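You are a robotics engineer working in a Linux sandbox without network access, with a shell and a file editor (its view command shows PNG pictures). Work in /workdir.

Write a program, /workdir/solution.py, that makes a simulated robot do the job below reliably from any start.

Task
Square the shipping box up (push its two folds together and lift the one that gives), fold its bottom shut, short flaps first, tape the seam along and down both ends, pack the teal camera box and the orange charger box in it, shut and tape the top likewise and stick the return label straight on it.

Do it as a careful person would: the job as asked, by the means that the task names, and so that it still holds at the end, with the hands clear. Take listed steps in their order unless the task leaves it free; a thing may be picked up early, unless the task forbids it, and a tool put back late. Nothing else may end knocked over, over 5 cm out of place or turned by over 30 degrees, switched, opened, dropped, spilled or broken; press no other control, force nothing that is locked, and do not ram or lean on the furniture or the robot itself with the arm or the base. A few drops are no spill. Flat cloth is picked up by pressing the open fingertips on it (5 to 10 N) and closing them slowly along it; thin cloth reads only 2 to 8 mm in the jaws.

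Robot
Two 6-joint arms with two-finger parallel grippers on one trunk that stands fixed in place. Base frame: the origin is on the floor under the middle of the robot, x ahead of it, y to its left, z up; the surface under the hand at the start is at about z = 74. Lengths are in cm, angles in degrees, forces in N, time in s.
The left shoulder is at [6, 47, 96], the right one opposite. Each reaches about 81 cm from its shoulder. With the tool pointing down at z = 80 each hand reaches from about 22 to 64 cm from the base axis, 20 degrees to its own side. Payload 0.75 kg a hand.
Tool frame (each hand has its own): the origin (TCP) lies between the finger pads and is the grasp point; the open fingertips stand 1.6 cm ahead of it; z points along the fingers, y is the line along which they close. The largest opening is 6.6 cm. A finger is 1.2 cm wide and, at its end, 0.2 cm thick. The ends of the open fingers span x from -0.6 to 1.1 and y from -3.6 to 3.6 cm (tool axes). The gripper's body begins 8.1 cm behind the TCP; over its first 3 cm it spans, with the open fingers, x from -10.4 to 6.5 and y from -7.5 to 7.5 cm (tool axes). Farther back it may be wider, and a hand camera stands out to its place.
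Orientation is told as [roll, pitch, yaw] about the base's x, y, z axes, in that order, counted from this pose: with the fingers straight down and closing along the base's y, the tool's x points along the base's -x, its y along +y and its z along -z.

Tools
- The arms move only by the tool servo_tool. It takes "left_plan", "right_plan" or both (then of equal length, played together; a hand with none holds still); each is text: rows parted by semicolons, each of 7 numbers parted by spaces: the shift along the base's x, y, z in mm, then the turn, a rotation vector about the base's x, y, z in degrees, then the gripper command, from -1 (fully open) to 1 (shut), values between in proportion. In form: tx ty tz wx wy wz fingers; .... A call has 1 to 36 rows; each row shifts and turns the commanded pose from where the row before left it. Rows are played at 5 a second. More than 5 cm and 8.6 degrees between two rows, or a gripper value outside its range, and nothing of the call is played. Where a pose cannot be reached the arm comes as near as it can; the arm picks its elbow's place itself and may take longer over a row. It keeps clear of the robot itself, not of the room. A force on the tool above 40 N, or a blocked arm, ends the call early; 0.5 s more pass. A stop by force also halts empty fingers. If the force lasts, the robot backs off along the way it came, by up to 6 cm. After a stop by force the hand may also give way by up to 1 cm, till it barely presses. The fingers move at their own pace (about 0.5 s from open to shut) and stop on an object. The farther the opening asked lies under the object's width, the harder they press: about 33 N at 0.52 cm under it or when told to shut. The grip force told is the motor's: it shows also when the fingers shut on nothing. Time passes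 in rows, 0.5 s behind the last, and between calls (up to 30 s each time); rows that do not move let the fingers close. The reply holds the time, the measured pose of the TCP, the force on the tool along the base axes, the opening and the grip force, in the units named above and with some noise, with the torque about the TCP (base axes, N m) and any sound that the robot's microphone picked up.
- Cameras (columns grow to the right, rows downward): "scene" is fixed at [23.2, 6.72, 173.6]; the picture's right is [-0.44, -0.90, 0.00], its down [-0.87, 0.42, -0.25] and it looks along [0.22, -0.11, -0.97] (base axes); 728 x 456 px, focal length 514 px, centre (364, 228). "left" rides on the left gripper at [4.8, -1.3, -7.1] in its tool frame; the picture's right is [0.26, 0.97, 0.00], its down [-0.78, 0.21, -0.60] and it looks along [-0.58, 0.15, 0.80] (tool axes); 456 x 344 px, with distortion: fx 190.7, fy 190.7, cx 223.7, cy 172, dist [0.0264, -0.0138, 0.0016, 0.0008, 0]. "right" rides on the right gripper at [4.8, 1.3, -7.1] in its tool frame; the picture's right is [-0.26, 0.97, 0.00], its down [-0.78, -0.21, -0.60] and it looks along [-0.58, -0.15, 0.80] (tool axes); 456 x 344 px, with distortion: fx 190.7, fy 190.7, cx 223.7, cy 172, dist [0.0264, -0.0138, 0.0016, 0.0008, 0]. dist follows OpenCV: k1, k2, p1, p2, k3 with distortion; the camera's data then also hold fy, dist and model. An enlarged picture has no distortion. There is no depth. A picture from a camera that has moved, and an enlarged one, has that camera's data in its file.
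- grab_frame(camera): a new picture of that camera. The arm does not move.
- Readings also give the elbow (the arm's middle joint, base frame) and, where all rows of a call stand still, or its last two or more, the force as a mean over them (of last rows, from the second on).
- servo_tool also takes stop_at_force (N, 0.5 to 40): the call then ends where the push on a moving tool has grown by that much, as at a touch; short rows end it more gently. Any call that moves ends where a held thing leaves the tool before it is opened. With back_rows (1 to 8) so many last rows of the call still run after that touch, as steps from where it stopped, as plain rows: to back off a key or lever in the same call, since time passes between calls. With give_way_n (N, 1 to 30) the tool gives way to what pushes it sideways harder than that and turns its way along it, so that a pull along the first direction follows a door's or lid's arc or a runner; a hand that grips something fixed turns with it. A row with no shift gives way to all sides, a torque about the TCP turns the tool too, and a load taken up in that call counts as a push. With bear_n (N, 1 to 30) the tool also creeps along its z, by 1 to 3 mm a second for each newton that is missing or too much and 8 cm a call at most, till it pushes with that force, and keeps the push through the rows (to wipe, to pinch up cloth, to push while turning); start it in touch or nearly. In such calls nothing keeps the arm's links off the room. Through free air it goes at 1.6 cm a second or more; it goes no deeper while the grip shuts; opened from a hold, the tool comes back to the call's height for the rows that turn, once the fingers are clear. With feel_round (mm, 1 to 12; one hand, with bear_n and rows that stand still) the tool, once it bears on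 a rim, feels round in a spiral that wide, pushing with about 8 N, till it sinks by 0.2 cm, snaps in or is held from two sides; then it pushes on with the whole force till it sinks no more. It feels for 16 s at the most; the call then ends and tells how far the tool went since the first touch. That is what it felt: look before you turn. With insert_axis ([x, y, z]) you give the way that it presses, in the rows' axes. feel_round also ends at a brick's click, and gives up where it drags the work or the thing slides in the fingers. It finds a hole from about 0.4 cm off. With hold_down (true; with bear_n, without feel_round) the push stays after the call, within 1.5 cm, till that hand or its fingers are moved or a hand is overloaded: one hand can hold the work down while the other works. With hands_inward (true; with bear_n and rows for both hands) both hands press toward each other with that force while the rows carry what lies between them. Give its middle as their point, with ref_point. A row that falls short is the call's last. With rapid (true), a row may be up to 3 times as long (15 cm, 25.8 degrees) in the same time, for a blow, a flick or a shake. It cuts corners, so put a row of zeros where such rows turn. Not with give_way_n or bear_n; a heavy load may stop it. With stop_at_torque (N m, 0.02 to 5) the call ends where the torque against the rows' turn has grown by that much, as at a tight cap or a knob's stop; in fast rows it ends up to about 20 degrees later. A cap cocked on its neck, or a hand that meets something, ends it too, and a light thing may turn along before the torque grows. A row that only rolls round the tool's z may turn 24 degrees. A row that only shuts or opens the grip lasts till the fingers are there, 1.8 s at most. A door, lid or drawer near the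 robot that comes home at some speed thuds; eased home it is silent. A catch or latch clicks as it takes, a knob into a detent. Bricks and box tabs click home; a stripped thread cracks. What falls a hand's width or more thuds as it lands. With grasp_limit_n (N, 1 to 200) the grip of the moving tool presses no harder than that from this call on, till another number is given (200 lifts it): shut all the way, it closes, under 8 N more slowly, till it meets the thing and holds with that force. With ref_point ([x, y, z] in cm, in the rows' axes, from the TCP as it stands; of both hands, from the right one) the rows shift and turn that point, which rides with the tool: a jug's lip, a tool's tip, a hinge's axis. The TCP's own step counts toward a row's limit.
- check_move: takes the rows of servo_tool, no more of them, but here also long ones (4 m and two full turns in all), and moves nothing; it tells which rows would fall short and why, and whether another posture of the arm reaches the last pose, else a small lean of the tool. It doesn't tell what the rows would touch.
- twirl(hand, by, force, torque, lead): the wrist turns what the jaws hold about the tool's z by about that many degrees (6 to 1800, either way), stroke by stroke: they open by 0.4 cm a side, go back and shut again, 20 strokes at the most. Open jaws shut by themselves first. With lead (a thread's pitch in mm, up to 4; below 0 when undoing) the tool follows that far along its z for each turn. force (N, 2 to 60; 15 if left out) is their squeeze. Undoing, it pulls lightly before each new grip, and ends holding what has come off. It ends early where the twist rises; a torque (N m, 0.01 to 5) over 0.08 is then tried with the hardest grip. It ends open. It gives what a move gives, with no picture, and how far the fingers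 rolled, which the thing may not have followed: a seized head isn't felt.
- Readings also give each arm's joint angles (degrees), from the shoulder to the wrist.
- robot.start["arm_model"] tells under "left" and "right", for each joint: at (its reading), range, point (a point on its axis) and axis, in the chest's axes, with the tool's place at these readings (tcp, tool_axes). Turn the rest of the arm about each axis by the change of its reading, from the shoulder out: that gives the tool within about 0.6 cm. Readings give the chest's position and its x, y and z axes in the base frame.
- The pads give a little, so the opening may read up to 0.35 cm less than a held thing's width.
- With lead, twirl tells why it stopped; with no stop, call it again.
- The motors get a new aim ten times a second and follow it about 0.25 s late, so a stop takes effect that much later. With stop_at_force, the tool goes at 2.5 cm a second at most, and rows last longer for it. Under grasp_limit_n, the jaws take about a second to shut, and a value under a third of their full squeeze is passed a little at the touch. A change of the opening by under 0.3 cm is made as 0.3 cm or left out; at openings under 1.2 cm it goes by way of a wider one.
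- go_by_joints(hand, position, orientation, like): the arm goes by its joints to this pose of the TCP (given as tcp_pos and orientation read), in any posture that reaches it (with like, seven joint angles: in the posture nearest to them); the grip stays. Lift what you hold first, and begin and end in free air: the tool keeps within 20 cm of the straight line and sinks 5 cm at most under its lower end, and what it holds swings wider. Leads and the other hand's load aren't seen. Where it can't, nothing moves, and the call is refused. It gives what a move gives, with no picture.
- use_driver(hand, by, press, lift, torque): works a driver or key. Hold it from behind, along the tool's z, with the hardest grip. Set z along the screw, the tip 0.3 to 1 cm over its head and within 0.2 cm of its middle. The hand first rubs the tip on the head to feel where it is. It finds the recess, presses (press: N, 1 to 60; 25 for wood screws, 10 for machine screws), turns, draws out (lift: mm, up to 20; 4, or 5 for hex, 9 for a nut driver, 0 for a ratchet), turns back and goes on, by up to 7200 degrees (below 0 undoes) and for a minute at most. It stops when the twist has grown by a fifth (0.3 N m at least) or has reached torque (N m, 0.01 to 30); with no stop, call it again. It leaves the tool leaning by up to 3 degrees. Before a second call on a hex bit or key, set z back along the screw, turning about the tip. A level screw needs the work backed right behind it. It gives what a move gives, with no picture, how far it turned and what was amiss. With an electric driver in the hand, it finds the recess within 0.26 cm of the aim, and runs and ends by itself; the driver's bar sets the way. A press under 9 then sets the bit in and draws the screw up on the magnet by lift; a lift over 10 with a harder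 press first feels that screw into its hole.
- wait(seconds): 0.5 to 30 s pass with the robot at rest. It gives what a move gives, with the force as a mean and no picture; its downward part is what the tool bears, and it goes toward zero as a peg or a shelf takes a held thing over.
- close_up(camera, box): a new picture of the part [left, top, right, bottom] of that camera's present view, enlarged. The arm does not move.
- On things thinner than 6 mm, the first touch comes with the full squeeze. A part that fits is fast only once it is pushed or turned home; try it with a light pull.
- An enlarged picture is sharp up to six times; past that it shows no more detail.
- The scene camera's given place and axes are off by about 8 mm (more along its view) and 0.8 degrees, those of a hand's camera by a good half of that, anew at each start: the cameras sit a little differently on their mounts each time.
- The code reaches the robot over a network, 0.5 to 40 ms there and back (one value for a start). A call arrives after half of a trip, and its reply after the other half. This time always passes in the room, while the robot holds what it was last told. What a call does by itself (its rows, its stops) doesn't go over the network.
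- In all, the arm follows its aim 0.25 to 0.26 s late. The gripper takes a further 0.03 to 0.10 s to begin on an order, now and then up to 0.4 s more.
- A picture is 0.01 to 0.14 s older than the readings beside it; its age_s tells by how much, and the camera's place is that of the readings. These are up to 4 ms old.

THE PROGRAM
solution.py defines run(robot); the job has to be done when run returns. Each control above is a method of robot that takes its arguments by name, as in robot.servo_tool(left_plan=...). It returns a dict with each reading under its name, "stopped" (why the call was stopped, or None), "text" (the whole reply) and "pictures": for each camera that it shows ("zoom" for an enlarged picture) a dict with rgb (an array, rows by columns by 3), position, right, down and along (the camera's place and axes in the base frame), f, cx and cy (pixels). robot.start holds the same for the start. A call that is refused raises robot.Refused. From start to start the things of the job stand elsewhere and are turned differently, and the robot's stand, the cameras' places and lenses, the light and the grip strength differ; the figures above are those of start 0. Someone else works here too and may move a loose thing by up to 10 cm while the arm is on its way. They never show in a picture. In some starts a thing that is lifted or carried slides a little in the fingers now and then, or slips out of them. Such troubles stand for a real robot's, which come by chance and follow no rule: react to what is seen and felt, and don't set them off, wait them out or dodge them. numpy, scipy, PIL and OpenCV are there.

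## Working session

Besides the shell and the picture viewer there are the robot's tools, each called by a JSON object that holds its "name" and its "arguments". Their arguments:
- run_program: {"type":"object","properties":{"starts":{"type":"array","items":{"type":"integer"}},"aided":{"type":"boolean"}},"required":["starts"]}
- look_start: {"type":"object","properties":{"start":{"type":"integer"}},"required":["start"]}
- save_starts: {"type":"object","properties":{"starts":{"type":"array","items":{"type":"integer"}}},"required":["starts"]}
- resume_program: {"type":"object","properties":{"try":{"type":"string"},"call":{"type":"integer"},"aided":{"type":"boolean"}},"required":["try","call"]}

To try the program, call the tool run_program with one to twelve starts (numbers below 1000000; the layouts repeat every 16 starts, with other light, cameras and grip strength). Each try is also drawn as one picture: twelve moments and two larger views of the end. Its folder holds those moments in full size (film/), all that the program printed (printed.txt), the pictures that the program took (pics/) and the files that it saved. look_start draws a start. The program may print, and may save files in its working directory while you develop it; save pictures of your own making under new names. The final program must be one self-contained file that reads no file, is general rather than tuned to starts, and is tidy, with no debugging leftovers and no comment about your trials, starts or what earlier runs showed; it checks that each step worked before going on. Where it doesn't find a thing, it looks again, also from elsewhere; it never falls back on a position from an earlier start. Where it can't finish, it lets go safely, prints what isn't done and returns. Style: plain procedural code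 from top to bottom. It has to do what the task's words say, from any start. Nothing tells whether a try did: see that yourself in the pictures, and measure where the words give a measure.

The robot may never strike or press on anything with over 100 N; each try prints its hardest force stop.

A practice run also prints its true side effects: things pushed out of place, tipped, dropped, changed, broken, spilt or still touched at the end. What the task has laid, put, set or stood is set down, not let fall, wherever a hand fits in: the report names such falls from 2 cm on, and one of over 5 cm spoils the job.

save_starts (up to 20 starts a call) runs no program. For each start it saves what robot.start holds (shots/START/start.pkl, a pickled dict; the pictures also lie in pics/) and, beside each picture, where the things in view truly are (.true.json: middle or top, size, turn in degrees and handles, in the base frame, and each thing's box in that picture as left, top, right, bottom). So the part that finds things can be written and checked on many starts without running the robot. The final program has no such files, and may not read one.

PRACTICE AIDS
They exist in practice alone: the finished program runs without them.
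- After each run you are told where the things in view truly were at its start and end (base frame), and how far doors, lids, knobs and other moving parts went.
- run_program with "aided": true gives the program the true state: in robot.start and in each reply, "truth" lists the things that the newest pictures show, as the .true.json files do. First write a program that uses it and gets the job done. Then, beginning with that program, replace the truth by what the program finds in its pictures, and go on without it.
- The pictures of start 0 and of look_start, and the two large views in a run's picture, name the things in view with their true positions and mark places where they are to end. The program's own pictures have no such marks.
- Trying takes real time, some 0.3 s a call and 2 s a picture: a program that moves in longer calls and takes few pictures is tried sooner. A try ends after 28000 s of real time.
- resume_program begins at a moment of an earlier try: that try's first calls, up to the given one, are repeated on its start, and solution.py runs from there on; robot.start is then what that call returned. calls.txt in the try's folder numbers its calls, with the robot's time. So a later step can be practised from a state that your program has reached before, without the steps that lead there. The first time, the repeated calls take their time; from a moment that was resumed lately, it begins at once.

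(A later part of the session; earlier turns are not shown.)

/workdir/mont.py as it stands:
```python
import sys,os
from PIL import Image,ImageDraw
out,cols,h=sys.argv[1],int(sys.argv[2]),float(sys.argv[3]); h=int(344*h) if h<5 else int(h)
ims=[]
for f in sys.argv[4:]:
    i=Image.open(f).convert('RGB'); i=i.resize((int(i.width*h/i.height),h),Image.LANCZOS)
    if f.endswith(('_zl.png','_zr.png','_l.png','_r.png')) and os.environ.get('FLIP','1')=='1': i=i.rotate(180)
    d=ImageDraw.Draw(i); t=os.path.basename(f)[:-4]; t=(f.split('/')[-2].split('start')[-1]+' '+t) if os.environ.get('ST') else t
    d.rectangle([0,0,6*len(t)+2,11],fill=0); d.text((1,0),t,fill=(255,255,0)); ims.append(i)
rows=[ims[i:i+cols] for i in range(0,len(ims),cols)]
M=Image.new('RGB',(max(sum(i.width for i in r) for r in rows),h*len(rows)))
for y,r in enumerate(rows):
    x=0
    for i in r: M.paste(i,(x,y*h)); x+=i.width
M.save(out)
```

```bash
cd /workdir; sed -n 262,286p dev/steps.py; cat dev/see.py
```

```text
    for part in filter(None, (way[:4], way[4:])):
        move(**{hand: part}, step=.5)


def hold_seam():
    """Move the left fingertips onto the seam, where they hold both long flaps, and take the right hand away."""
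    c, u, v = frame()
    left, right = (on_long_flap(hand, c, u, S['box']['rim'], 90)[0] for hand in HANDS)
    move(left=[(None, None, None, FREE), (left + .8 * Z,), (left + .8 * Z - 4.2 * v,), (left - 4.2 * v,), (None, None, None, -12 * Z)], step=.7)
    move(right=[(None, None, None, FREE), (right + 2 * Z,), (right + 10 * Z - 8 * v,)], step=2)
    S['box']['flaps'] = (90, 90, 90, 90)


def shut_bottom(to, yaw):
    """Crease and fold the long flaps of the light, empty box one after the other, while the other hand holds it."""
    angles = long_flaps()
    most = dict(left=max(angles['left'], -5), right=max(angles['right'], 38))
    at = pinch_long_flaps(most, to, yaw)
    for hand in HANDS[::-1]:
        rest = .55 * most[hand] + .45 * angles[hand]
        move(**{hand: [at(hand, a) for a in np.linspace(angles[hand], most[hand], 7)]}, step=.6, twist=4)
        move(**{hand: [at(hand, rest), *[(None, None, gap(4.5))] * 3, at(hand, rest, 7)]}, step=1.5, twist=5)
        push_long_flap(hand, rest)
    hold_seam()

BOX, TEAL, ORANGE, LABEL, GUN = 'shipping box', 'teal camera box', 'orange charger box', 'return label', 'tape gun'
CAMERAS = ('scene', *HANDS)
SIZES = {TEAL: (11.5, 5, 4.2), ORANGE: (9, 5, 3.4)}
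RADIUS = {BOX: 22, TEAL: 13, ORANGE: 13, LABEL: 14, GUN: 20}
ENOUGH = {BOX: .17, TEAL: .22, ORANGE: .22, LABEL: .22, GUN: .2}      # how clearly a thing's edges have to show
FOOTPRINTS = {LABEL: ((1.25, 0), (7, 6)), GUN: ((3.7, -1.1), (5, 5))}   # middle and half size, in the thing's axes


# ---------------------------------------------------------------- where the things are

def shape_of(name):
    if name == BOX:
        return shaped(box_faces(**S['box']))
    if name in SIZES:
        length, width, height = S['size'][name]
        return shaped(slab((-length / 2, length / 2), (-width / 2, width / 2), (0, height)))
    return label_feeder() if name == LABEL else tape_gun()


def frame(name=BOX):
    """A thing's place on the table, its own level x axis, and the level axis to the right of that."""
    c, yaw = S['at'][name]
    return c, heading(yaw), heading(yaw - 90)


def middle_of(name):
    c, u, _ = frame(name)
    if name != BOX:
        return c + 4 * Z
    return c + .8 * S['box']['rim'] * Z if S['box']['rim'] else c + 8 * (Z * sin(S['box']['wall']) - u * cos(S['box']['wall']))


def apart(points, name):
    """How far these points are from a thing's footprint; below zero inside it."""
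    c, u, v = frame(name)
    middle, half = FOOTPRINTS.get(name) or (0, np.array(S['size'][name][:2]) / 2)
    beyond = np.abs((points - c) @ np.column_stack([u, v]) - middle) - half
    return np.linalg.norm(np.maximum(beyond, 0), axis=-1) + np.minimum(beyond.max(-1), 0)


def table_shade(shot):
    if 'shade' not in shot:
        seen = colours(shot, np.array([44, 0, S['table']]) + grid(45, 1.5))
        wood = seen[np.abs(seen[:, 1] - .4) < .2]
        shot['shade'] = np.median(wood, axis=0) if len(wood) else np.array([5, .38, 0])
    return shot['shade']


def coloured(name, shots):
    """A test that tells at which places the top of a small box would show its colour, or the white of glare."""
    def test(places):
        tops = places[:, None] + grid(1.4, 1.4) + S['size'][name][2] * Z
        votes = np.zeros(len(places), bool)
        for shot in shots:
            light, red, _ = np.moveaxis(colours(shot, tops) - table_shade(shot), -1, 0)
            votes |= (red < -.4 if name == TEAL else (red > .15) | (red > -.45) & (light > .2)).sum(1) >= 3
        others = [other for other in (LABEL, TEAL, ORANGE) if other != name and other in S['found']]
        return votes & np.all([places[:, 0] < S['foot'](places[:, 1])] + [apart(places, other) > 1.5 for other in others], axis=0)
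    return test


def read_walls(shots, c, yaw):
    """Set the walls' angle that suits the pictures best; gives the box's place with it."""
    slides = np.arange(-5, 5.1, .25)[:, None] * heading(yaw)
    angles = [a for a in S['box']['wall'] + np.arange(-20, 20.1, 2) if a > 2]
    fits = np.array([sum(match(shots, shape, c, yaw, level, slides)[0] for level in (1, 2))
                     for a in angles for shape in [shaped(box_faces(**dict(S['box'], wall=a)))]])
    i, j = np.unravel_index(fits.argmax(), fits.shape)
    S['box']['wall'] = angles[i]
    return c + slides[j]


def read_flap(shots, c, yaw, k):
    """Set the angle of a flap that suits best what the box's other edges leave unexplained."""
    box = S['box']
    faces = box_faces(**box)
    others = faces[:4 + k] + faces[5 + k:]
    shots = [without(shot, shaped(faces, others), c, yaw) for shot in shots]

    def fit(flaps):
        faces = box_faces(**dict(box, flaps=flaps))
        shape = shaped(faces, faces[4 + k:5 + k])
        likely = 3 * np.exp(-((flaps[k] - box['flaps'][k]) / 20) ** 2)
        return likely + sum(match(shots, shape, c, yaw, level)[2][0] for level in (1, 2))
    box['flaps'] = max(((*box['flaps'][:k], a, *box['flaps'][k + 1:]) for a in range(-111, 150 if k % 2 else 105, 3)), key=fit)


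def find(name, shots, reach, turns, angles=False):
    """Look for a thing in these pictures, near where it should be; tells whether it shows clearly."""
    before = dict(S['box'])
    for wall in (before['wall'], *((65, 115) if before['rim'] else (5, 40, 80)))[:9 if angles else 1]:
        S['box'] = dict(before, wall=wall)
        c, yaw, clear, seen = locate(shots, shape_of(name), *S['at'][name], reach, turns, coloured(name, shots) if name in SIZES else None)
        if angles:
            for _ in range(2):
                c, yaw, *_ = locate(shots, shape_of(name), read_walls(shots, c, yaw), yaw, 1, 4)
            for k in (0, 2, 1, 3) if before['rim'] else (2,):
                if k % 2 == 0 or min(S['box']['flaps'][::2]) < 70:
                    read_flap(shots, c, yaw, k)
            c, yaw, clear, seen = locate(shots, shape_of(name), c, yaw, 1, 2)
        if clear > ENOUGH[name] and seen * len(shots) > .55:
            S['at'][name] = c, yaw
            S['found'].add(name)
            return True
    S['box'] = before
    return False


def views(point, radius, cameras, free):
    """Ever more pictures of a place: by these cameras, by the others, then by the free hands from other places."""
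    shots = []
    for k, group in enumerate((cameras, [camera for camera in CAMERAS if camera not in cameras], ('scene', *free), ('scene', *free))):
        for hand in free * (k > 1):
            peer(hand, point, (HOME, INWARD)[k - 2])
        if set(group) & set(free):
            call('wait', seconds=.5)
        shots += filter(None, [look(camera, point, radius + 4 * k) for camera in group])
        if group and shots:
            yield shots


def see(name, cameras=('scene',), free=(), reach=11.5, turns=25, angles=False):
    """Find a thing anew; those of the cameras that ride on free hands are first turned toward it."""
    point = middle_of(name)
    for hand in free:
        if hand in cameras:
            peer(hand, point)
    if not any(find(name, shots, reach, turns, angles) for shots in views(point, RADIUS[name], cameras, free)):
        raise Amiss('the %s is not to be seen' % name)
    return frame(name)


def see_box(free=HANDS, **expected):
    """Find the box and how its walls and flaps stand, beginning from what is expected."""
    S['box'].update(expected)
    return see(BOX, ('scene', *free), free, angles=True)


def still_there(name, *cameras):
    """Make sure that a thing has not been moved while the arms were on their way."""
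    c, yaw = S['at'][name]
    shots = list(filter(None, [look(camera, middle_of(name), RADIUS[name]) for camera in cameras or ('scene',)]))
    if shots:
        here, _, clear, seen = locate(shots, shape_of(name), c, yaw, 1.5, 4)
        if clear > ENOUGH[name] and np.linalg.norm(here - c) < (1.3 if name == BOX else .7) or seen * len(shots) < .4:
            return
        if name in SIZES or find(name, shots, 11.5, 25) and np.linalg.norm(S['at'][name][0] - c) > 1.3:
            raise Amiss('the %s has been moved' % name)
        S['at'][name] = c, yaw


def table_edge(shots, c, out):
    """How far along this direction from the base axis the table is seen to reach, from c on."""
    offsets = np.arange(2, 45, .3)
    points = c + offsets[:, None, None] * out + np.arange(-20, 20.1)[:, None] * np.cross(out, Z)
    woody = np.hstack([np.exp(-(((colours(shot, points) - table_shade(shot)) / [.7, .14, .1]) ** 2).sum(-1)) for shot in shots])
    last = np.cumsum(np.nansum(woody - .3, axis=1) - .1).argmax()
    step = np.nansum(woody[:-4] - woody[4:], axis=1) * (np.abs(offsets[2:-2] - offsets[last]) < 6)
    return c @ out + offsets[step.argmax() + 2 if step.max() > 10 else last]


def survey():
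    """Learn the cameras' and the arms' errors, and find the table, the flat box, the small boxes and the label."""
    earlier = calibrate()
    plane = np.linalg.lstsq(S['leaflet'] * [0, 1, 1] + X, S['leaflet'][:, 0], rcond=None)[0]
    S.update(table=74., found=set(), size=dict(SIZES), box=dict(rim=None, wall=3.2, flaps=FLAT),
             foot=np.poly1d([plane[1], plane[0] + 74 * plane[2]]))
    left, middle = np.array([46, 18, 74.]), np.array([45, -11, 74.])
    S['at'] = {BOX: (middle, 90), LABEL: (left + 12 * X, 0), TEAL: (left - 5 * X, 0), ORANGE: (left - 7 * X, 0),
               GUN: (np.array([47, -51, 74.]), 10)}
    peer('left', left)
    peer('right', middle)
    call('wait', seconds=.5)
    shots = list(filter(None, [look(*view) for view in (('scene', left, 27), ('left', left, 29), ('scene', middle, 27), ('right', middle, 29))]))
    for name, reach, turns in ((BOX, 18, 35), (LABEL, 20, 40), (TEAL, 24, 90), (ORANGE, 24, 90)):
        if not find(name, shots, reach, turns):
            see(name, CAMERAS, HANDS, reach, turns)
    S['near'], S['far left'] = -table_edge(shots, np.array([40, 0, 74.]), -X), table_edge(shots, left + 6 * X, Y)
    nudges = (grid(.45, .15)[:, None] + np.arange(-1.3, 1.31, .1)[:, None] * Z).reshape(-1, 3)
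    best = {name: nudges[match(shots + earlier, shape_of(name), *S['at'][name], 2, nudges)[2].argmax()] for name in S['found']}
    S['table'] += np.median([nudge[2] for nudge in best.values()])
    for name, (c, yaw) in S['at'].items():
        S['at'][name] = np.append((c + best.get(name, 0))[:2], S['table']), yaw
```

```bash
cd /workdir; cat dev/vision.py dev/fit.py
```

```text
LEAFLET = np.array([72., -12., 87.])        # the back of the table, where the leaflet stands
FACING = np.array([-.81, 0, .59])
VIEWS = ((40, 12, 118, -165), (34, 44, 114, 75), (42, 42, 112, -105), (42, 0, 104, 30), (38, 8, 96, -150), (38, 16, 96, 0))


# ---------------------------------------------------------------- cameras

def turned(vector):
    return Rotation.from_rotvec(vector, degrees=True).as_matrix()


def camera_of(picture):
    return np.array(picture['position'], float), np.column_stack([picture['right'], picture['down'], picture['along']])


def placed(shot, offset, mount):
    """A camera's true place and axes, given the errors of its arm's joint readings and of its mount."""
    eye, axes = shot['told']
    eye, axes = eye + axes @ mount[:3], axes @ turned(mount[3:])
    if shot['camera'] == 'scene':
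        return eye, axes
    true, read = (chain(shot['camera'], shot['arms'][shot['camera']][0] + error)[2:] for error in (offset, 0))
    m = true[1] @ read[1].T
    return true[0] + m @ (eye - read[0]), m @ axes


def project(shot, points):
    """The pixels and the depths of these points."""
    d = (points - shot['eye']) @ shot['axes']
    return d[..., :2] / np.maximum(d[..., 2:], 1.) * shot['f'] + shot['middle'], d[..., 2]


def rays(shot, pixels):
    return np.column_stack([(pixels - shot['middle']) / shot['f'], np.ones(len(pixels))]) @ shot['axes'].T


def as_shot(camera, picture, told):
    shot = dict(camera=camera, told=told, rgb=picture['rgb'], f=picture['f'], middle=np.array([picture['cx'], picture['cy']]) - .5)
    shot['arms'] = {hand: (joints(hand) - S['offset'][hand], S['now'][hand + '_width']) for hand in HANDS}
    shot['eye'], shot['axes'] = placed(shot, S['offset'].get(camera), S['mount'][camera])
    return shot


def look(camera, point, radius):
    """An enlarged picture of what lies within radius of this point; None where the camera doesn't face it."""
    whole = S['cameras'][camera]
    eye, axes = camera_of(whole)
    if camera in HANDS:
        (pos, m), (first_pos, first_m) = reading(camera), reading(camera, S['first'])
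        eye, axes = pos + m @ first_m.T @ (eye - first_pos), m @ first_m.T @ axes
    pixel, depth = project(as_shot(camera, whole, (eye, axes)), point)
    size = np.array(whole['rgb'].shape[1::-1])
    if depth < 5 or (pixel < 0).any() or (pixel > size).any():
        return None
    half = size * np.clip(radius * whole['f'] / depth / size[1], 1 / 12, .5)
    pixel = np.clip(pixel, half, size - half)
    picture = call('close_up', camera=camera, box=[int(k) for k in np.round([*(pixel - half), *(pixel + half)])])['pictures']['zoom']
    return dict(as_shot(camera, picture, camera_of(picture)), scale=picture['f'] / depth)


def aimed(way, roll, aside=12):
    """Tool axes that put what lies this way into the part of the hand's picture that is clear of the fingers."""
    return turn(way, roll) @ tool(way, y=Z) @ turn(Y, aside)


def peer(hand, point, vantage=HOME):
    """From high up, turn a hand's camera toward this point."""
    park(hand)
    now = S['joints'][hand]
    wrist = chain(hand, np.append(vantage, now[3:]))[0][3]
    choices = [q for roll in range(0, 360, 20) for axes in [aimed(point - wrist, roll, 4)]
               for q in solve(hand, wrist + WRIST * axes[:, 2], axes) if slack(q) > 8]
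    q = min(choices, key=lambda q: np.abs(q - now).sum() + 100 * (q[4] * now[4] < 0 or abs(q[3] - now[3]) > 100))
    swing(hand, q)
    glide(**{hand: q})


# ---------------------------------------------------------------- calibration

def on_leaflet(shot, size=(880, 640), scale=10):
    """The picture in grey, the picture as if taken square to the leaflet, and the mapping from the second to the first."""
    across = unit(np.cross(Z, FACING))
    down = np.cross(across, FACING)
    lens = np.array([[shot['f'], 0, shot['middle'][0]], [0, shot['f'], shot['middle'][1]], [0, 0, 1]])
    corner = LEAFLET - (across * size[0] + down * size[1]) / 2 / scale
    mapping = lens @ shot['axes'].T @ np.column_stack([across / scale, down / scale, corner - shot['eye']])
    grey = cv2.cvtColor(shot['rgb'], cv2.COLOR_RGB2GRAY)
    return grey, cv2.warpPerspective(grey, mapping, size, flags=cv2.INTER_CUBIC | cv2.WARP_INVERSE_MAP), mapping


def detail(grey):
    smooth = cv2.GaussianBlur(grey.astype(np.float32), (0, 0), 1)
    fine = smooth - cv2.GaussianBlur(smooth, (0, 0), 6)
    return np.clip(128 + 50 * fine / np.sqrt(cv2.GaussianBlur(fine * fine, (0, 0), 10) + 20), 0, 255).astype(np.uint8)


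def match_leaflet(shots):
    """Find the same points of the leaflet in the pictures: gives the best picture and (other, its pixels, the other's)."""
    greys, flats, mappings = zip(*map(on_leaflet, shots))
    features = [cv2.SIFT_create(1500).detectAndCompute(flat, None) for flat in flats]

    def pair(i, j):
        if i == j or min(len(features[i][0]), len(features[j][0])) < 20:
            return None, []
        good = [a for a, b in cv2.BFMatcher().knnMatch(features[i][1], features[j][1], 2) if a.distance < .8 * b.distance]
        if len(good) < 20:
            return None, []
        here = np.float32([features[i][0][k.queryIdx].pt for k in good])
        mapping, fits = cv2.findHomography(here, np.float32([features[j][0][k.trainIdx].pt for k in good]), cv2.RANSAC, 2.5)
        return mapping, here[fits[:, 0] > 0]
    richest = sorted((i for i, shot in enumerate(shots) if shot['camera'] in HANDS), key=lambda i: -len(features[i][0]))[:4]
    pairs = {i: [pair(i, j) for j in range(len(shots))] for i in richest}
    best = max(pairs, key=lambda i: sum(len(points) ** .5 for _, points in pairs[i]))
    sharp, matches = detail(flats[best]), []
    for j, (mapping, points) in enumerate(pairs[best]):
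        if len(points) < 20:
            continue
        mapping = mappings[j] @ mapping
        inside = cv2.fillConvexPoly(np.zeros_like(sharp), cv2.convexHull(points.astype(np.int32)), 1)
        corners = cv2.goodFeaturesToTrack(sharp, 300, .05, 10, mask=inside, blockSize=7)
        if corners is None or len(corners) < 30:
            continue
        for _ in range(2):
            other = detail(cv2.warpPerspective(greys[j], mapping, sharp.shape[::-1], flags=cv2.INTER_CUBIC | cv2.WARP_INVERSE_MAP))
            moved = cv2.calcOpticalFlowPyrLK(sharp, other, corners, None, winSize=(21, 21), maxLevel=1)[0]
            change, fits = cv2.findHomography(corners, moved, cv2.RANSAC, .8)
            mapping = mapping if change is None else mapping @ change
        kept = corners[fits[:, 0] > 0]
        if len(kept) >= max(30, .4 * len(corners)):
            kept = kept[np.linspace(0, len(kept) - 1, 30).astype(int)]
            matches.append((shots[j], *(cv2.perspectiveTransform(kept, m)[:, 0].astype(float) for m in (mappings[best], mapping))))
    return shots[best], matches


def adjust(first, matches):
    """The errors of the joints' zero points and of the cameras' mounts that make the pictures agree.

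    Gives them, with the points seen on the leaflet and the misfit in pixels."""
    shots, cameras = [first] + [match[0] for match in matches], (*HANDS, 'scene')
    spread = np.array([[1.5, 1, 1, 4, 4, 4]] * 2 + [[.3, .3, .7, .4, .4, .4]] * 2 + [[.6, .6, 1.4, .6, .6, .6], [20, 1, 1, 1, 1, 1]]
                      + [[.08, .08, .08, .15, .15, .2]] * len(shots))

    def misfits(scaled):
        errors = scaled.reshape(-1, 6) * spread
        seen = []
        for shot, play in zip(shots, errors[6:]):
            k = cameras.index(shot['camera'])
            eye, axes = placed(shot, errors[k] + play, errors[2 + k])
            seen.append(dict(shot, eye=eye, axes=axes))
        shift, swing_, tilt = errors[5, :3]
        normal = FACING + swing_ * Y + tilt * np.cross(Y, FACING)
        ways = rays(seen[0], np.concatenate([match[1] for match in matches]))
        points = seen[0]['eye'] + ways * ((LEAFLET + shift * X - seen[0]['eye']) @ normal / (ways @ normal))[:, None]
        return np.array([project(shot, part)[0] - match[2] for shot, part, match in zip(seen[1:], np.split(points, len(matches)), matches)]), points
    scaled = optimize.least_squares(lambda k: np.append(k, misfits(k)[0] / .08), np.zeros(spread.size), method='lm', xtol=1e-4, ftol=1e-4).x
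    errors, (misfit, points) = scaled.reshape(-1, 6) * spread, misfits(scaled)
    return dict(zip(HANDS, errors[:2])), dict(zip(cameras, errors[2:5])), points, misfit.std()


def calibrate():
    """Look at the leaflet from many postures, and learn from that where the hands and the cameras truly are."""
    def facing(hand, x, y, z, roll):
        tip = np.array([x, SIDE[hand] * y, z])
        axes = aimed(LEAFLET - tip, SIDE[hand] * roll)
        return solve(hand, at_tip(tip, axes), axes)[0]
    park(*HANDS)
    shots = [look('scene', LEAFLET, 27)]
    for views in (VIEWS, VIEWS[::-1]):
        for k, (left, right) in enumerate(zip(views, views[::-1])):
            glide(left=facing('left', *left), right=facing('right', *right))
            call('wait', seconds=.5)
            shots += [look(camera, LEAFLET, 27) for camera in (*HANDS, 'scene')[:3 if views != VIEWS and k % 2 else 2]]
        park(*HANDS)
        first, matches = match_leaflet([shot for shot in shots if shot])
        cameras = [first['camera']] + [match[0]['camera'] for match in matches]
        if 'scene' in cameras and min(map(cameras.count, HANDS)) >= 5:
            offsets, mounts, points, misfit = adjust(first, matches)
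            if misfit < .6:
                S['offset'], S['mount'], S['leaflet'] = offsets, mounts, points
                for hand in HANDS:
                    S['joints'][hand] = S['joints'][hand] + offsets[hand]
                    S['goal'][hand] = chain(hand, S['joints'][hand])[2:]
                return [dict(shot, **dict(zip(('eye', 'axes'), placed(shot, offsets.get(shot['camera']), mounts[shot['camera']]))))
                        for shot in shots if shot]
    raise Amiss('the leaflet cannot be made out')
TOLERANCES = (.8, .35, .12)                 # how far from its place an edge still counts, from coarse to fine
SLOPES = 16
FLAT = (0, 0, 0, 0)


# ---------------------------------------------------------------- finding things by their edges

def arms_in(shot):
    """Which pixels the arms cover."""
    covered = np.zeros(shot['rgb'].shape[:2], np.uint8)
    for hand, (q, width) in shot['arms'].items():
        points, _, tcp, axes = chain(hand, q + S['offset'][hand])
        links = [(points[0], points[2], 6, 5), (points[2], points[3], 5, 4.5), (points[3], tcp - 11 * axes[:, 2], 4.5, 4)]
        parts = [((0, side * (width / 2 + .2), TIP), (0, side * (width / 2 + 1.8), -7), .7, 2.2) for side in (1, -1)]
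        parts += [((0, -7, -9.5), (0, 7, -9.5), 2.5, 2.5), ((-8.5, 0, -9.5), (5, 0, -8.5), 3, 2.5)]
        for a, b, first, last in links + [(tcp + axes @ a, tcp + axes @ b, *radii) for a, b, *radii in parts]:
            for pixel, depth, radius in zip(*project(shot, np.linspace(a, b, 16)), np.linspace(first, last, 16)):
                if depth > radius + 1:
                    cv2.circle(covered, tuple(map(int, pixel)), int(radius * shot['f'] / depth), 1, -1)
    covered[[0, -1]] = covered[:, [0, -1]] = 1
    return covered > 0


def prepare(shot):
    """Work out how clearly an edge of each slope passes each pixel, for each tolerance."""
    if 'edges' in shot:
        return
    red, green, blue = np.moveaxis(np.log(shot['rgb'].astype(np.float32) + 15), -1, 0)
    layers = shot['layers'] = np.dstack([(red + green + blue) / 3, red - blue, green - (red + blue) / 2])
    y, x = np.mgrid[-9:10, -9:10]
    strengths = []
    for k in range(SLOPES):
        a = 180 * k / SLOPES
        along, across = x * cos(a) + y * sin(a), y * cos(a) - x * sin(a)
        kernel = across * np.exp(-across ** 2 / 2.4 - along ** 2 / 28)
        strengths.append(np.linalg.norm(cv2.filter2D(layers, -1, kernel / np.abs(kernel).sum()), axis=2))
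    shot['covered'], shot['edges'] = arms_in(shot), np.zeros((len(TOLERANCES), *np.shape(strengths)), np.float32)
    grain = np.median(strengths[0][~shot['covered']]) if not shot['covered'].all() else 1.
    for k, strength in enumerate(strengths):
        clear = np.maximum(strength - .7 * strengths[k - SLOPES // 2], 0)
        clear = (clear / (clear + max(4 * grain, .012)) * ~shot['covered']).astype(np.float32)
        for level, tolerance in enumerate(TOLERANCES):
            size = tolerance * shot['scale']
            wide = cv2.GaussianBlur(cv2.dilate(clear, np.ones((2 * int(.7 * size) + 1,) * 2)), (0, 0), .6 * size)
            shot['edges'][level, k] = (wide - cv2.blur(wide, (int(4 * shot['scale']) + 1,) * 2)) * ~shot['covered']


def pixels_of(shot, points):
    """Rows and columns; what lies outside the picture falls on its rim, which counts as covered."""
    return np.moveaxis(np.clip(np.round(project(shot, points)[0][..., ::-1]), 0, np.array(shot['rgb'].shape[:2]) - 1).astype(int), -1, 0)


def colours(shot, points):
    """Brightness, redness and greenness at these points, on a log scale; nan where they aren't in view."""
    prepare(shot)
    y, x = pixels_of(shot, points)
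    return np.where(shot['covered'][y, x, None], np.nan, shot['layers'][y, x])


def outline(faces):
    """Points along the rims of these flat faces, each with the way that its rim runs."""
    starts = np.concatenate(faces)
    runs = np.concatenate([np.roll(face, -1, 0) for face in faces]) - starts
    lengths = np.linalg.norm(runs, axis=1)
    counts = np.maximum(np.round(lengths / .9), 1).astype(int)
    rim = np.repeat(np.arange(len(runs)), counts)
    points = starts[rim] + runs[rim] * np.concatenate([(np.arange(count) + .5) / count for count in counts])[:, None]
    once = np.unique(np.round(points, 1), axis=0, return_index=True)[1]
    return points[once], (runs / lengths[:, None])[rim[once]]


def in_sight(points, screens, eye):
    """Which points none of the screens hides from this eye."""
    corners, into = screens
    here, there = (points - corners) @ into, (eye - corners) @ into
    behind = here[..., 2] * np.sign(there[..., 2]) < -.1
    crossing = here + (there - here) * (here[..., 2:] / (here[..., 2:] - there[..., 2:] + 1e-9))
    return ~(behind & (np.abs(crossing[..., 0] - .5) < .505) & (np.abs(crossing[..., 1] - .5) < .505)).any(0)


def match(shots, shape, c, yaw, level, shifts=np.zeros((1, 3))):
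    """How well a shape at c with this yaw meets the pictures' edges at each shift: the mean, the part in view and the sum."""
    screens, points, ways = shape
    m, score, seen, count = turn(Z, yaw), 0., 0., 1e-9
    for shot in shots:
        prepare(shot)
        free = in_sight(points, screens, (shot['eye'] - c) @ m)
        here = c + points[free] @ m.T
        run = project(shot, here + .1 * ways[free] @ m.T)[0] - project(shot, here)[0]
        slopes = np.round(np.arctan2(run[:, 1], run[:, 0]) * SLOPES / np.pi).astype(int) % SLOPES
        weights = np.minimum(np.linalg.norm(run, axis=1) * 10 / shot['scale'], 1)
        y, x = pixels_of(shot, here + shifts[:, None])
        usable = ~shot['covered'][y, x] * weights
        score, seen, count = score + (shot['edges'][level, slopes, y, x] * usable).sum(1), seen + usable.sum(1), count + weights.sum()
    return score / (.75 * seen + .25 * count), seen / count, score - .05 * seen


def without(shot, shape, c, yaw):
    """The picture with the edges of this shape covered up."""
    screens, points, _ = shape
    m, known = turn(Z, yaw), np.zeros(shot['covered'].shape, np.uint8)
    for pixel in project(shot, c + points[in_sight(points, screens, (shot['eye'] - c) @ m)] @ m.T)[0]:
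        cv2.circle(known, tuple(map(int, np.clip(pixel, -99, 9999))), round(.55 * shot['scale']), 1, -1)
    return dict(shot, covered=shot['covered'] | (known > 0))


def grid(reach, step):
    ticks = np.arange(-round(reach / step), round(reach / step) + 1) * step
    return np.array([(x, y, 0) for x in ticks for y in ticks if math.hypot(x, y) < reach + step / 2])


def locate(shots, shape, c, yaw, reach, turns, allowed=None):
    """Where a shape stands, within reach of c and so many degrees of yaw: (c, yaw, how clearly it shows, the part in view)."""
    per_cm = math.degrees(1 / np.linalg.norm(shape[1][:, :2], axis=1).max())

    def search(c, yaw, level, reach, turns):
        step = 1.25 * TOLERANCES[level]
        shifts, yaws = grid(reach, step), yaw + np.linspace(-turns, turns, 2 * round(turns / per_cm / step / 1.3) + 1)
        table = np.array([match(shots, shape, c, a, level, shifts)[0] for a in yaws])
        if allowed and not level:
            table -= ~allowed(c + shifts)
        while True:
            i, j = np.unravel_index(table.argmax(), table.shape)
            yield c + shifts[j], yaws[i], table[i, j]
            table[np.ix_(np.abs(yaws - yaws[i]) < 2 * per_cm, np.linalg.norm(shifts - shifts[j], axis=1) < 2)] = -1
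    rough = search(c, yaw, 0, reach, turns)
    better = sorted((next(search(*next(rough)[:2], 1, 1.3, 1.2 * per_cm)) for _ in range(10)), key=lambda found: -found[2])
    c, yaw, _ = max((next(search(*found[:2], 2, .6, .6 * per_cm)) for found in better[:3]), key=lambda found: found[2])
    score, seen, _ = match(shots, shape, c, yaw, 2)
    return c, yaw, score[0], seen[0]


# ---------------------------------------------------------------- the things' shapes

def shaped(faces, marks=None):
    """A shape: its four-cornered faces as screens, each a corner and the mapping into its axes, and the outline of its marks."""
    quads = np.reshape(faces, (-1, 4, 3))
    a, b = quads[:, 1] - quads[:, 0], quads[:, 3] - quads[:, 0]
    normals = np.cross(a, b)
    screens = quads[:, :1], np.linalg.inv(np.stack([a, b, normals / np.linalg.norm(normals, axis=1, keepdims=True)], axis=1))
    return (screens, *outline(faces if marks is None else marks))


def slab(x, y, z):
    """The top and the sides of a block that spans these ranges."""
    top = np.array([(x[0], y[0], z[1]), (x[1], y[0], z[1]), (x[1], y[1], z[1]), (x[0], y[1], z[1])], float)
    low = top - (z[1] - z[0]) * Z
    return [top] + [np.array([top[k - 1], top[k], low[k], low[k - 1]]) for k in range(4)]


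def disc(x, y, z, radius):
    return np.array([(x + radius * cos(a), y + radius * sin(a), z) for a in np.arange(0, 360, 55 / radius)])


def carton(wall, near=FLAT, far=FLAT):
    """The box as it lies along x on its front wall: the walls from that one round by +x, then their flaps toward +y and -y."""
    side = 16.1 * (Z * sin(wall) - X * cos(wall))
    corners = np.array([-11.05 * X, 11.05 * X, 11.05 * X + side, -11.05 * X + side]) + .25 * Z
    ends = list(zip(corners, np.roll(corners, -1, 0)))
    faces = [np.array([a + 5.1 * Y, b + 5.1 * Y, b - 5.1 * Y, a - 5.1 * Y]) for a, b in ends]
    for out, angles in ((Y, near), (-Y, far)):
        for (a, b), angle in zip(ends, angles):
            along = unit(b - a)
            a, b, leaf = a + .3 * along + 5.1 * out, b - .3 * along + 5.1 * out, 8 * (out * cos(angle) + np.cross(along, Y) * sin(angle))
            faces.append(np.array([a, b, b + leaf, a + leaf]))
    return faces


def box_faces(rim, wall, flaps):
    """The box's faces as it lies (rim None) or as it stands, about its middle, with its upper rim so high."""
    if rim is None:
        return carton(wall, flaps)
    faces = carton(wall, flaps)[:12 if rim > 15 else 8]
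    return [(face - np.mean(faces[:4], (0, 1))) @ turn(X, 90).T + (rim - 5) * Z for face in faces]


def label_feeder():
    """The label, along x from its free end, on top of its feeder."""
    return shaped(slab((-5.7, 5.7), (-3.8, 3.8), (0, 7.55))[:1] + slab((-2.4, 8.2), (-5.9, 5.9), (0, 7.5)))


def tape_gun():
    """The gun as it lies on its side, its nose toward x."""
    handle = slab((-15.2, -2), (-3.2, -.2), (0, 3))[0]
    return shaped([], [disc(3.7, 1.1, 5.4, 5.4), disc(3.7, 1.1, 5.5, 3.7), disc(14.1, -4.9, 5.6, 1.2), handle])
```

```bash
cd /workdir; cat t s l m d; cat build.py; cat dev/vt.py dev/t_v2.py
```

```text
#!/usr/bin/env python3
"""t RUN from to : trace of calls"""
import sys,json,glob,numpy as np
d=sorted(glob.glob(f'/workdir/runs/{sys.argv[1]}*'))[0]; a,b=int(sys.argv[2]),int(sys.argv[3]); hands=sys.argv[4] if len(sys.argv)>4 else 'lr'
f=lambda v,n=1:' '.join(f'{x:.{n}f}' for x in v); last={}
for l in open(d+'/data.jsonl'):
    j=json.loads(l)
    if a<=j['n']<=b:
        r=j['r']; s=f"{j['n']} {j['by'].split('/')[-1][-22:]}"
        for h in ('left','right'):
            if h[0] in hands and (j['goal'][h],j['push'][h],r[h+'_width'])!=last.get(h):
                s+=f" |{h[0].upper()} p={f(j['pose'][h])} e={f(np.array(j['pose'][h])-j['goal'][h][0])} F={f(r[h+'_contact_force'],0)} w={r[h+'_width']}"
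            last[h]=(j['goal'][h],j['push'][h],r[h+'_width'])
        T={t['name']:t for t in r.get('truth',[])}; ab={'left':'L','right':'R','front':'F','back':'K','wall':'w','top':'t','bottom':'b','flap':''}
        t=T.get('shipping box'); x=(f"{f(t['centre'])} y{t['yaw']:.0f} t{t['tilt']} " if t else '')+' '.join(sorted(''.join(ab[w] for w in n.split()[2:])[::-1]+f"={t['now']:.0f}" for n,t in T.items() if 'now' in t and abs(t['now'])>=1.5 and 'back wall' not in n and 'right wall' not in n))
        if 'red tape gun' in T and 'g' in hands: t=T['red tape gun']; x+=f" G {f(t['centre'])} y{t['yaw']:.0f} t{t['tilt']}"
        print(s,r.get('heard') or '','||'+x if x!=last.get('x') else ''); last['x']=x
#!/bin/bash
# s RUN [n] : short logs
for d in /workdir/runs/$1*; do echo "== $(basename $d)"; cat $d/log.txt $d/printed.txt | grep -vE "room|^\[[0-9]{2}\] saw|saw (teal|orange|return).* [0-9]+ q=0.[3-9]|^File|^mark|^real|^table" | sed 's/shipping //; s/ tilt=/ t/; s/ yaw=/ y/; s/ w[KR]=[0-9]*//g; s/(the readings.*//' | cut -c1-${3:-135} | tail -${2:-12}; done
#!/bin/bash
for d in /workdir/runs/$1*; do echo "== $(basename $d)"; cut -c1-${2:-200} $d/log.txt | tail -n +${3:-1}; tail -12 $d/printed.txt; done
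#!/bin/bash
# m RUN cols scale [pattern]  -> pics/m.png
rm -f /workdir/pics/m.png; d=$(ls -d /workdir/runs/$1* | head -1); python3 /workdir/mont.py /workdir/pics/m.png $2 $3 $(ls $d/${4:-p[0-9]*}.png)
#!/bin/bash
cd /workdir; python3 dry.py "$@" | sed 's/drag_flat: L table [-0-9.]*;//; s/let_go: L table [-0-9.]*;//; s/push_folds: L table [-0-9.]*;//; s/fold_short_flaps: . other arm [12][.0-9]*;\?//g; s/  */ /g; s/^\(== [0-9]* t=[0-9]*\).*/\1/' | tr '\n' ' ' | sed 's/==/\n/g'; echo
#!/usr/bin/env python3
"""build.py exp.py [try tag]  -> solution.py = libs + dbg + exp ; prints try and call for resume_program"""
import sys,re,pickle,glob,os
exp=open(sys.argv[1]).read(); res='None'
if len(sys.argv)>2:
    d=sorted(glob.glob(f'runs/{sys.argv[2]}*'))[0]; f=os.path.abspath(f"{d}/state_{sys.argv[3] if len(sys.argv)>3 else 'end'}.pkl")
    print('RESUME',d.split('/')[1],'call',pickle.load(open(f,'rb'))[1]['n']); res=repr(f)
libs=re.search(r'#LIBS (.*)',exp); libs=libs.group(1).split() if libs else ['core','vision','fit','see','steps','job']
open('solution.py','w').write("\n\n".join(open(f'dev/{l}.py').read() for l in libs+['dbg'])+'\nRESUME='+res+'\nRESUME_AT='+repr(sys.argv[3] if len(sys.argv)>3 else None)+'\n'+exp)
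compile(open('solution.py').read(),'solution.py','exec')
import sys,glob,json,pickle,time,os,re
for _f in ('core','vision','fit','see'): exec(open(f'/workdir/dev/{_f}.py').read())
np.set_printoptions(precision=2,suppress=True,linewidth=200)
def load(f):
    f=f[:-4]; s,m=pickle.load(open(f+'.pkl','rb')); s['rgb']=cv2.imread(f+'.png')[...,::-1].copy(); s['meta']=m; s['file']=f; s['n']=int(os.path.basename(f)[1:].split('_')[0]); return s
def rundir(p): return sorted(glob.glob(f'/workdir/runs/{p}*'))[0]
def group(run,n,k=3):
    """the k shots up to call n; sets S as it was at the first"""
    fs=[f for f in sorted(glob.glob(rundir(run)+'/p*_z*.pkl')) if int(os.path.basename(f)[1:5])<=n][-k:]
    shots=[load(f) for f in fs]; S.update(pickle.loads(pickle.dumps(shots[0]['meta']['S']))); return shots
def looks(run):
    for l in open(rundir(run)+'/log.txt'):
        m=re.match(r'\[(\d+)\] (saw|MISS) (\w+) (\w+) ',l)
        if m: yield int(m.group(1)),m.group(3),len(m.group(4)),l.strip()
def draw(shot,items,name,mask=True):
    im=shot['rgb'][...,::-1].copy()
    if mask: prepare(shot); im[shot['covered']]=im[shot['covered']]//2+np.uint8([0,60,0])
    for shape,c,yaw,col in items:
        m=turn(Z,yaw); free=in_sight(shape[1],shape[0],(shot['eye']-c)@m)
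        for p in project(shot,c+shape[1][free]@m.T)[0]: cv2.circle(im,(int(round(p[0])),int(round(p[1]))),1,col,-1)
    cv2.imwrite(f'/tmp/{name}.png',im); return f'/tmp/{name}.png'
def montage(fs,cols,sc): os.system(f'cd /workdir; FLIP=0 python3 mont.py pics/m.png {cols} {sc} '+' '.join(fs))
def overlay(shots,name=BOX,sc=.65):
    montage([draw(s,[(shape_of(name),*S['at'][name],(0,0,255))],'o%d'%i) for i,s in enumerate(shots)],3,sc)
exec(open('/workdir/dev/vt.py').read())
_l=locate
def locate(*a,**k):
    r=S['loc']=_l(*a,**k); return r
for run in sys.argv[1:]:
  run,*rng=run.split(':'); lo,hi=(list(map(int,rng))+[0,9999][len(rng):])
  for d in sorted(glob.glob(f'/workdir/runs/{run}*')):
    r=os.path.basename(d); print('==',r)
    for n,what,k,l in looks(r):
        if what=='shipping' and k<=3 and lo<=n<=hi:
            shots=group(r,n,k); t=time.process_time(); ok=find(BOX,shots,11.5,25,True); c,yaw,q,seen=S['loc']
            print(n,ok,c[:2].round(1),round(yaw),'q=%.2f'%q,'w%.0f'%S['box']['wall'],[int(a) for a in S['box']['flaps']],'%.1fs'%(time.process_time()-t),'| was',l.split(' ',4)[4].replace('tilt=','t'))
```

```bash
cd /workdir; ./s 112 60 170
```

```text
== 112_start11
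MARK survey 0 t=0
Trouble: the fingers missed the teal camera box
[121] saw slr 46.0 -8.6 82 q=0.33/0.95 w3 f0 0 0 0 | T 
MARK loosen_creases 121 t=208
[155] saw slr 42.8 -6.9 97 q=0.33/0.94 w3 f0 0 -3 0 | T 
[184] saw sr 42.8 -6.9 96 q=0.32/0.81 w3 f0 0 0 0 | T  wL=2
[232] saw slr 42.9 -7.0 97 q=0.27/0.91 w12 f0 0 -90 0 | T c=43.1 -7.3 74.2 y-83 t0 bK=-89 bR=-1
MARK square_up 232 t=372
[262] saw slr 42.2 -10.7 91 q=0.26/0.96 w46 f0 0 -90 0 | T c=42.5 -11.0 74.2 y-90 t0 bK=-87 bR=-1 tK=1 wL=46
[294] saw slr 41.8 -11.0 91 q=0.29/0.96 w78 f0 0 -84 0 | T c=42.1 -11.3 74.2 y-89 t0 bK=-83 bR=-0 tK=1 tR=1 wL=78
MARK stand_box 294 t=503
[311] saw slr 39.5 -5.7 90 q=0.20/0.95 w80 f0 -3 -81 0 | T c=31.7 -4.2 87.1 y-91 t90 bK=-83 tF=1 tK=1 tR=1 wL=79
[328] saw slr 42.1 -7.1 165 q=0.26/0.91 w84 f-3 -3 -84 0 | T c=39.4 -15.0 87.1 y-15 t90 bK=-83 tF=1 tR=1 wL=85
MARK fold_bottom_short_flaps 328 t=570
[349] saw slr 42.1 -6.1 159 q=0.26/0.95 w90 f-3 12 -84 15 | T c=39.4 -14.1 87.1 y-21 t90 bK=-83 bL=13 bR=14 tR=1 wL=90
[369] saw slr 41.8 -5.6 159 q=0.32/0.93 w88 f-3 96 -84 99 | T c=38.8 -13.5 87.1 y-20 t90 bF=-1 bK=-83 bL=94 bR=96 wL=88
MARK seal_bottom 369 t=684
[404] saw sr 42.4 -12.7 175 q=0.32/0.78 w92 f54 -27 72 -99 | T c=42.2 -20.8 87.1 y-6 t90 bF=53 bK=90 bL=91 bR=92 tF=9 tK=2 wL=92
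Trouble: the long flaps are not shut
[412] saw slr 41.5 -9.9 168 q=0.30/0.88 w90 f54 87 27 108 | T c=39.9 -18.2 87.1 y-12 t90 bF=53 bK=28 bL=87 bR=92 tF=2 tR=1 wL=90
Trouble: it is out of reach
GAVE UP seal_bottom
MARK end 412 t=790
== 112_start14
MARK survey 0 t=0
[54] still teal d=-0.3 0.6 q=0.25/0.25
MARK loosen_creases 76 t=141
[81] still d=-0.3 -0.3 q=0.19/0.30
[108] saw sr 43.7 -3.7 99 q=0.29/0.75 w3 f0 0 3 0 | T c=44.0 -3.4 74.2 y-81 t0 wL=2
[158] saw slr 43.8 -3.6 100 q=0.27/0.84 w12 f0 0 -87 0 | T c=44.2 -3.5 74.2 y-80 t0 bK=-86
MARK square_up 158 t=264
[163] still d=0.1 0.0 q=0.14/0.17
[176] >> stopped in row 6 (left hand): the force on the tool passed its limit at 40 N 
Trouble: stopped in row 6 (left hand): the force on the tool passed its limit at 40 N 
[179] >> heard: thud @ park:324
[185] MISS slr 49.9 -0.2 126 q=0.12/0.72 w12 f0 0 -87 0 | T c=51.0 0.1 74.2 y-56 t0 bK=-83
[189] MISS slrslr 50.0 -0.3 124 q=0.14/0.74 w12 f0 0 -87 0 | T c=51.0 0.1 74.2 y-56 t0 bK=-83
[197] MISS slrslrslr 50.1 -0.2 123 q=0.15/0.81 w12 f0 0 -87 0 | T c=51.0 0.1 74.2 y-56 t0 bK=-83
Trouble: the box is not to be seen
GAVE UP square_up
MARK end 197 t=367
== 112_start3
MARK survey 0 t=0
MARK loosen_creases 79 t=149
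[108] saw sr 44.2 -2.4 94 q=0.30/0.79 w5 f0 0 3 0 | T c=44.3 -2.2 74.2 y-85 t0 wL=2
[154] saw slr 44.1 -2.4 94 q=0.26/0.92 w12 f0 0 -87 0 | T c=44.1 -2.3 74.2 y-85 t0 bK=-86 bR=-1
MARK square_up 154 t=265
[172] >> stopped in row 6 (left hand): the force on the tool passed its limit at 40 N 
Trouble: stopped in row 6 (left hand): the force on the tool passed its limit at 40 N 
[181] saw slr 38.3 2.6 68 q=0.27/0.76 w28 f0 0 -78 0 | T c=38.3 2.6 74.2 y-111 t0 bK=-78 wL=28
[215] saw slr 38.7 1.9 65 q=0.25/0.95 w78 f0 0 -75 0 | T c=38.3 1.6 74.2 y-114 t0 bK=-75 bR=1 tL=-1 tR=0 wL=80
MARK stand_box 215 t=401
[220] >> right hand out of reach, approached as far as the arm can: row 8 (row 8: the arm would meet the robot's body; short by 0.4 cm and 0.0 degrees) @ stand_up:1100
[232] MISS slr 38.4 -8.8 90 q=0.14/0.96 w78 f0 0 -75 0 | T c=30.2 -2.5 87.1 y-88 t90 bF=1 bK=-75 tF=1 tL=-1 tR=0 wL=75
[236] MISS slrslr 38.3 -8.7 90 q=0.14/0.96 w78 f0 0 -75 0 | T c=30.2 -2.5 87.1 y-88 t90 bF=1 bK=-75 tF=1 tL=-1 tR=0 wL=75
[244] MISS slrslrslr 38.5 -9.1 91 q=0.14/0.97 w78 f0 0 -75 0 | T c=30.2 -2.5 87.1 y-88 t90 bF=1 bK=-75 tF=1 tL=-1 tR=0 wL=75
Trouble: the box is not to be seen
[253] MISS slr 38.5 -8.8 89 q=0.14/0.97 w78 f0 0 -75 0 | T c=30.2 -2.5 87.1 y-88 t90 bF=1 bK=-75 tF=1 tL=-1 tR=0 wL=75
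[257] MISS slrslr 38.3 -8.4 90 q=0.13/0.97 w78 f0 0 -75 0 | T c=30.2 -2.5 87.1 y-88 t90 bF=1 bK=-75 tF=1 tL=-1 tR=0 wL=75
[265] saw slrslrslr 38.0 -4.6 91 q=0.18/0.92 w76 f0 -3 -72 -3 | T c=30.2 -2.5 87.1 y-88 t90 bF=1 bK=-75 tF=1 tL=-1 tR=0 wL=75
[270] still d=-0.3 -0.1 q=0.17/0.91
[284] saw slr 41.8 -6.5 166 q=0.23/0.92 w82 f-3 0 -78 -3 | T c=39.3 -14.1 87.1 y-13 t90 bF=1 bK=-75 bR=0 tF=1 tL=-1 tR=0 wL=84
MARK fold_bottom_short_flaps 284 t=628
[305] saw slr 41.9 -6.0 160 q=0.24/0.95 w90 f-3 12 -78 12 | T c=39.3 -13.5 87.1 y-20 t90 bF=1 bK=-75 bL=13 bR=15 tF=1 tL=-1 tR=0 wL=90
[325] saw slr 41.8 -5.6 160 q=0.27/0.94 w88 f-3 90 -75 93 | T c=38.9 -13.2 87.1 y-19 t90 bF=1 bK=-75 bL=86 bR=90 tL=-1 wL=88
MARK seal_bottom 325 t=745
[360] saw sr 42.3 -11.9 174 q=0.20/0.74 w90 f84 9 -27 -102 | T c=42.1 -19.4 87.1 y-6 t90 bF=90 bK=88 bL=90 bR=90 tF=3 tK=-1 tL=-1 wL=92
Trouble: the long flaps are not shut
[368] saw slr 41.9 -9.6 172 q=0.21/0.90 w90 f51 90 30 126 | T c=41.2 -17.6 87.1 y-8 t90 bF=53 bK=27 bL=87 bR=90 tL=-1 wL=91
Trouble: it is out of reach
GAVE UP seal_bottom
MARK end 368 t=852
== 112_start4
MARK survey 0 t=0
[102] saw slr 44.5 -8.9 104 q=0.32/0.98 w3 f0 0 0 0 | T c=43.7 -8.9 74.2 y-76 t0
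MARK loosen_creases 102 t=178
[130] saw sr 43.5 -4.2 98 q=0.30/0.83 w3 f0 0 3 0 | T c=42.8 -4.4 74.2 y-82 t0 wL=2
[175] saw slr 43.7 -4.4 99 q=0.30/0.95 w12 f0 0 -87 0 | T c=42.8 -4.6 74.2 y-82 t0 bK=-85
MARK square_up 175 t=294
[190] >> stopped in row 7 (left hand): the force on the tool passed its limit at 40 N 
Trouble: stopped in row 7 (left hand): the force on the tool passed its limit at 40 N 
[199] saw slr 43.3 -3.5 92 q=0.30/0.94 w12 f0 0 -84 0 | T c=42.5 -3.7 74.2 y-88 t0 bK=-84
[216] >> stopped in row 6 (left hand): the force on the tool passed its limit at 44 N 
Trouble: stopped in row 6 (left hand): the force on the tool passed its limit at 44 N 
GAVE UP square_up
MARK end 216 t=364
```

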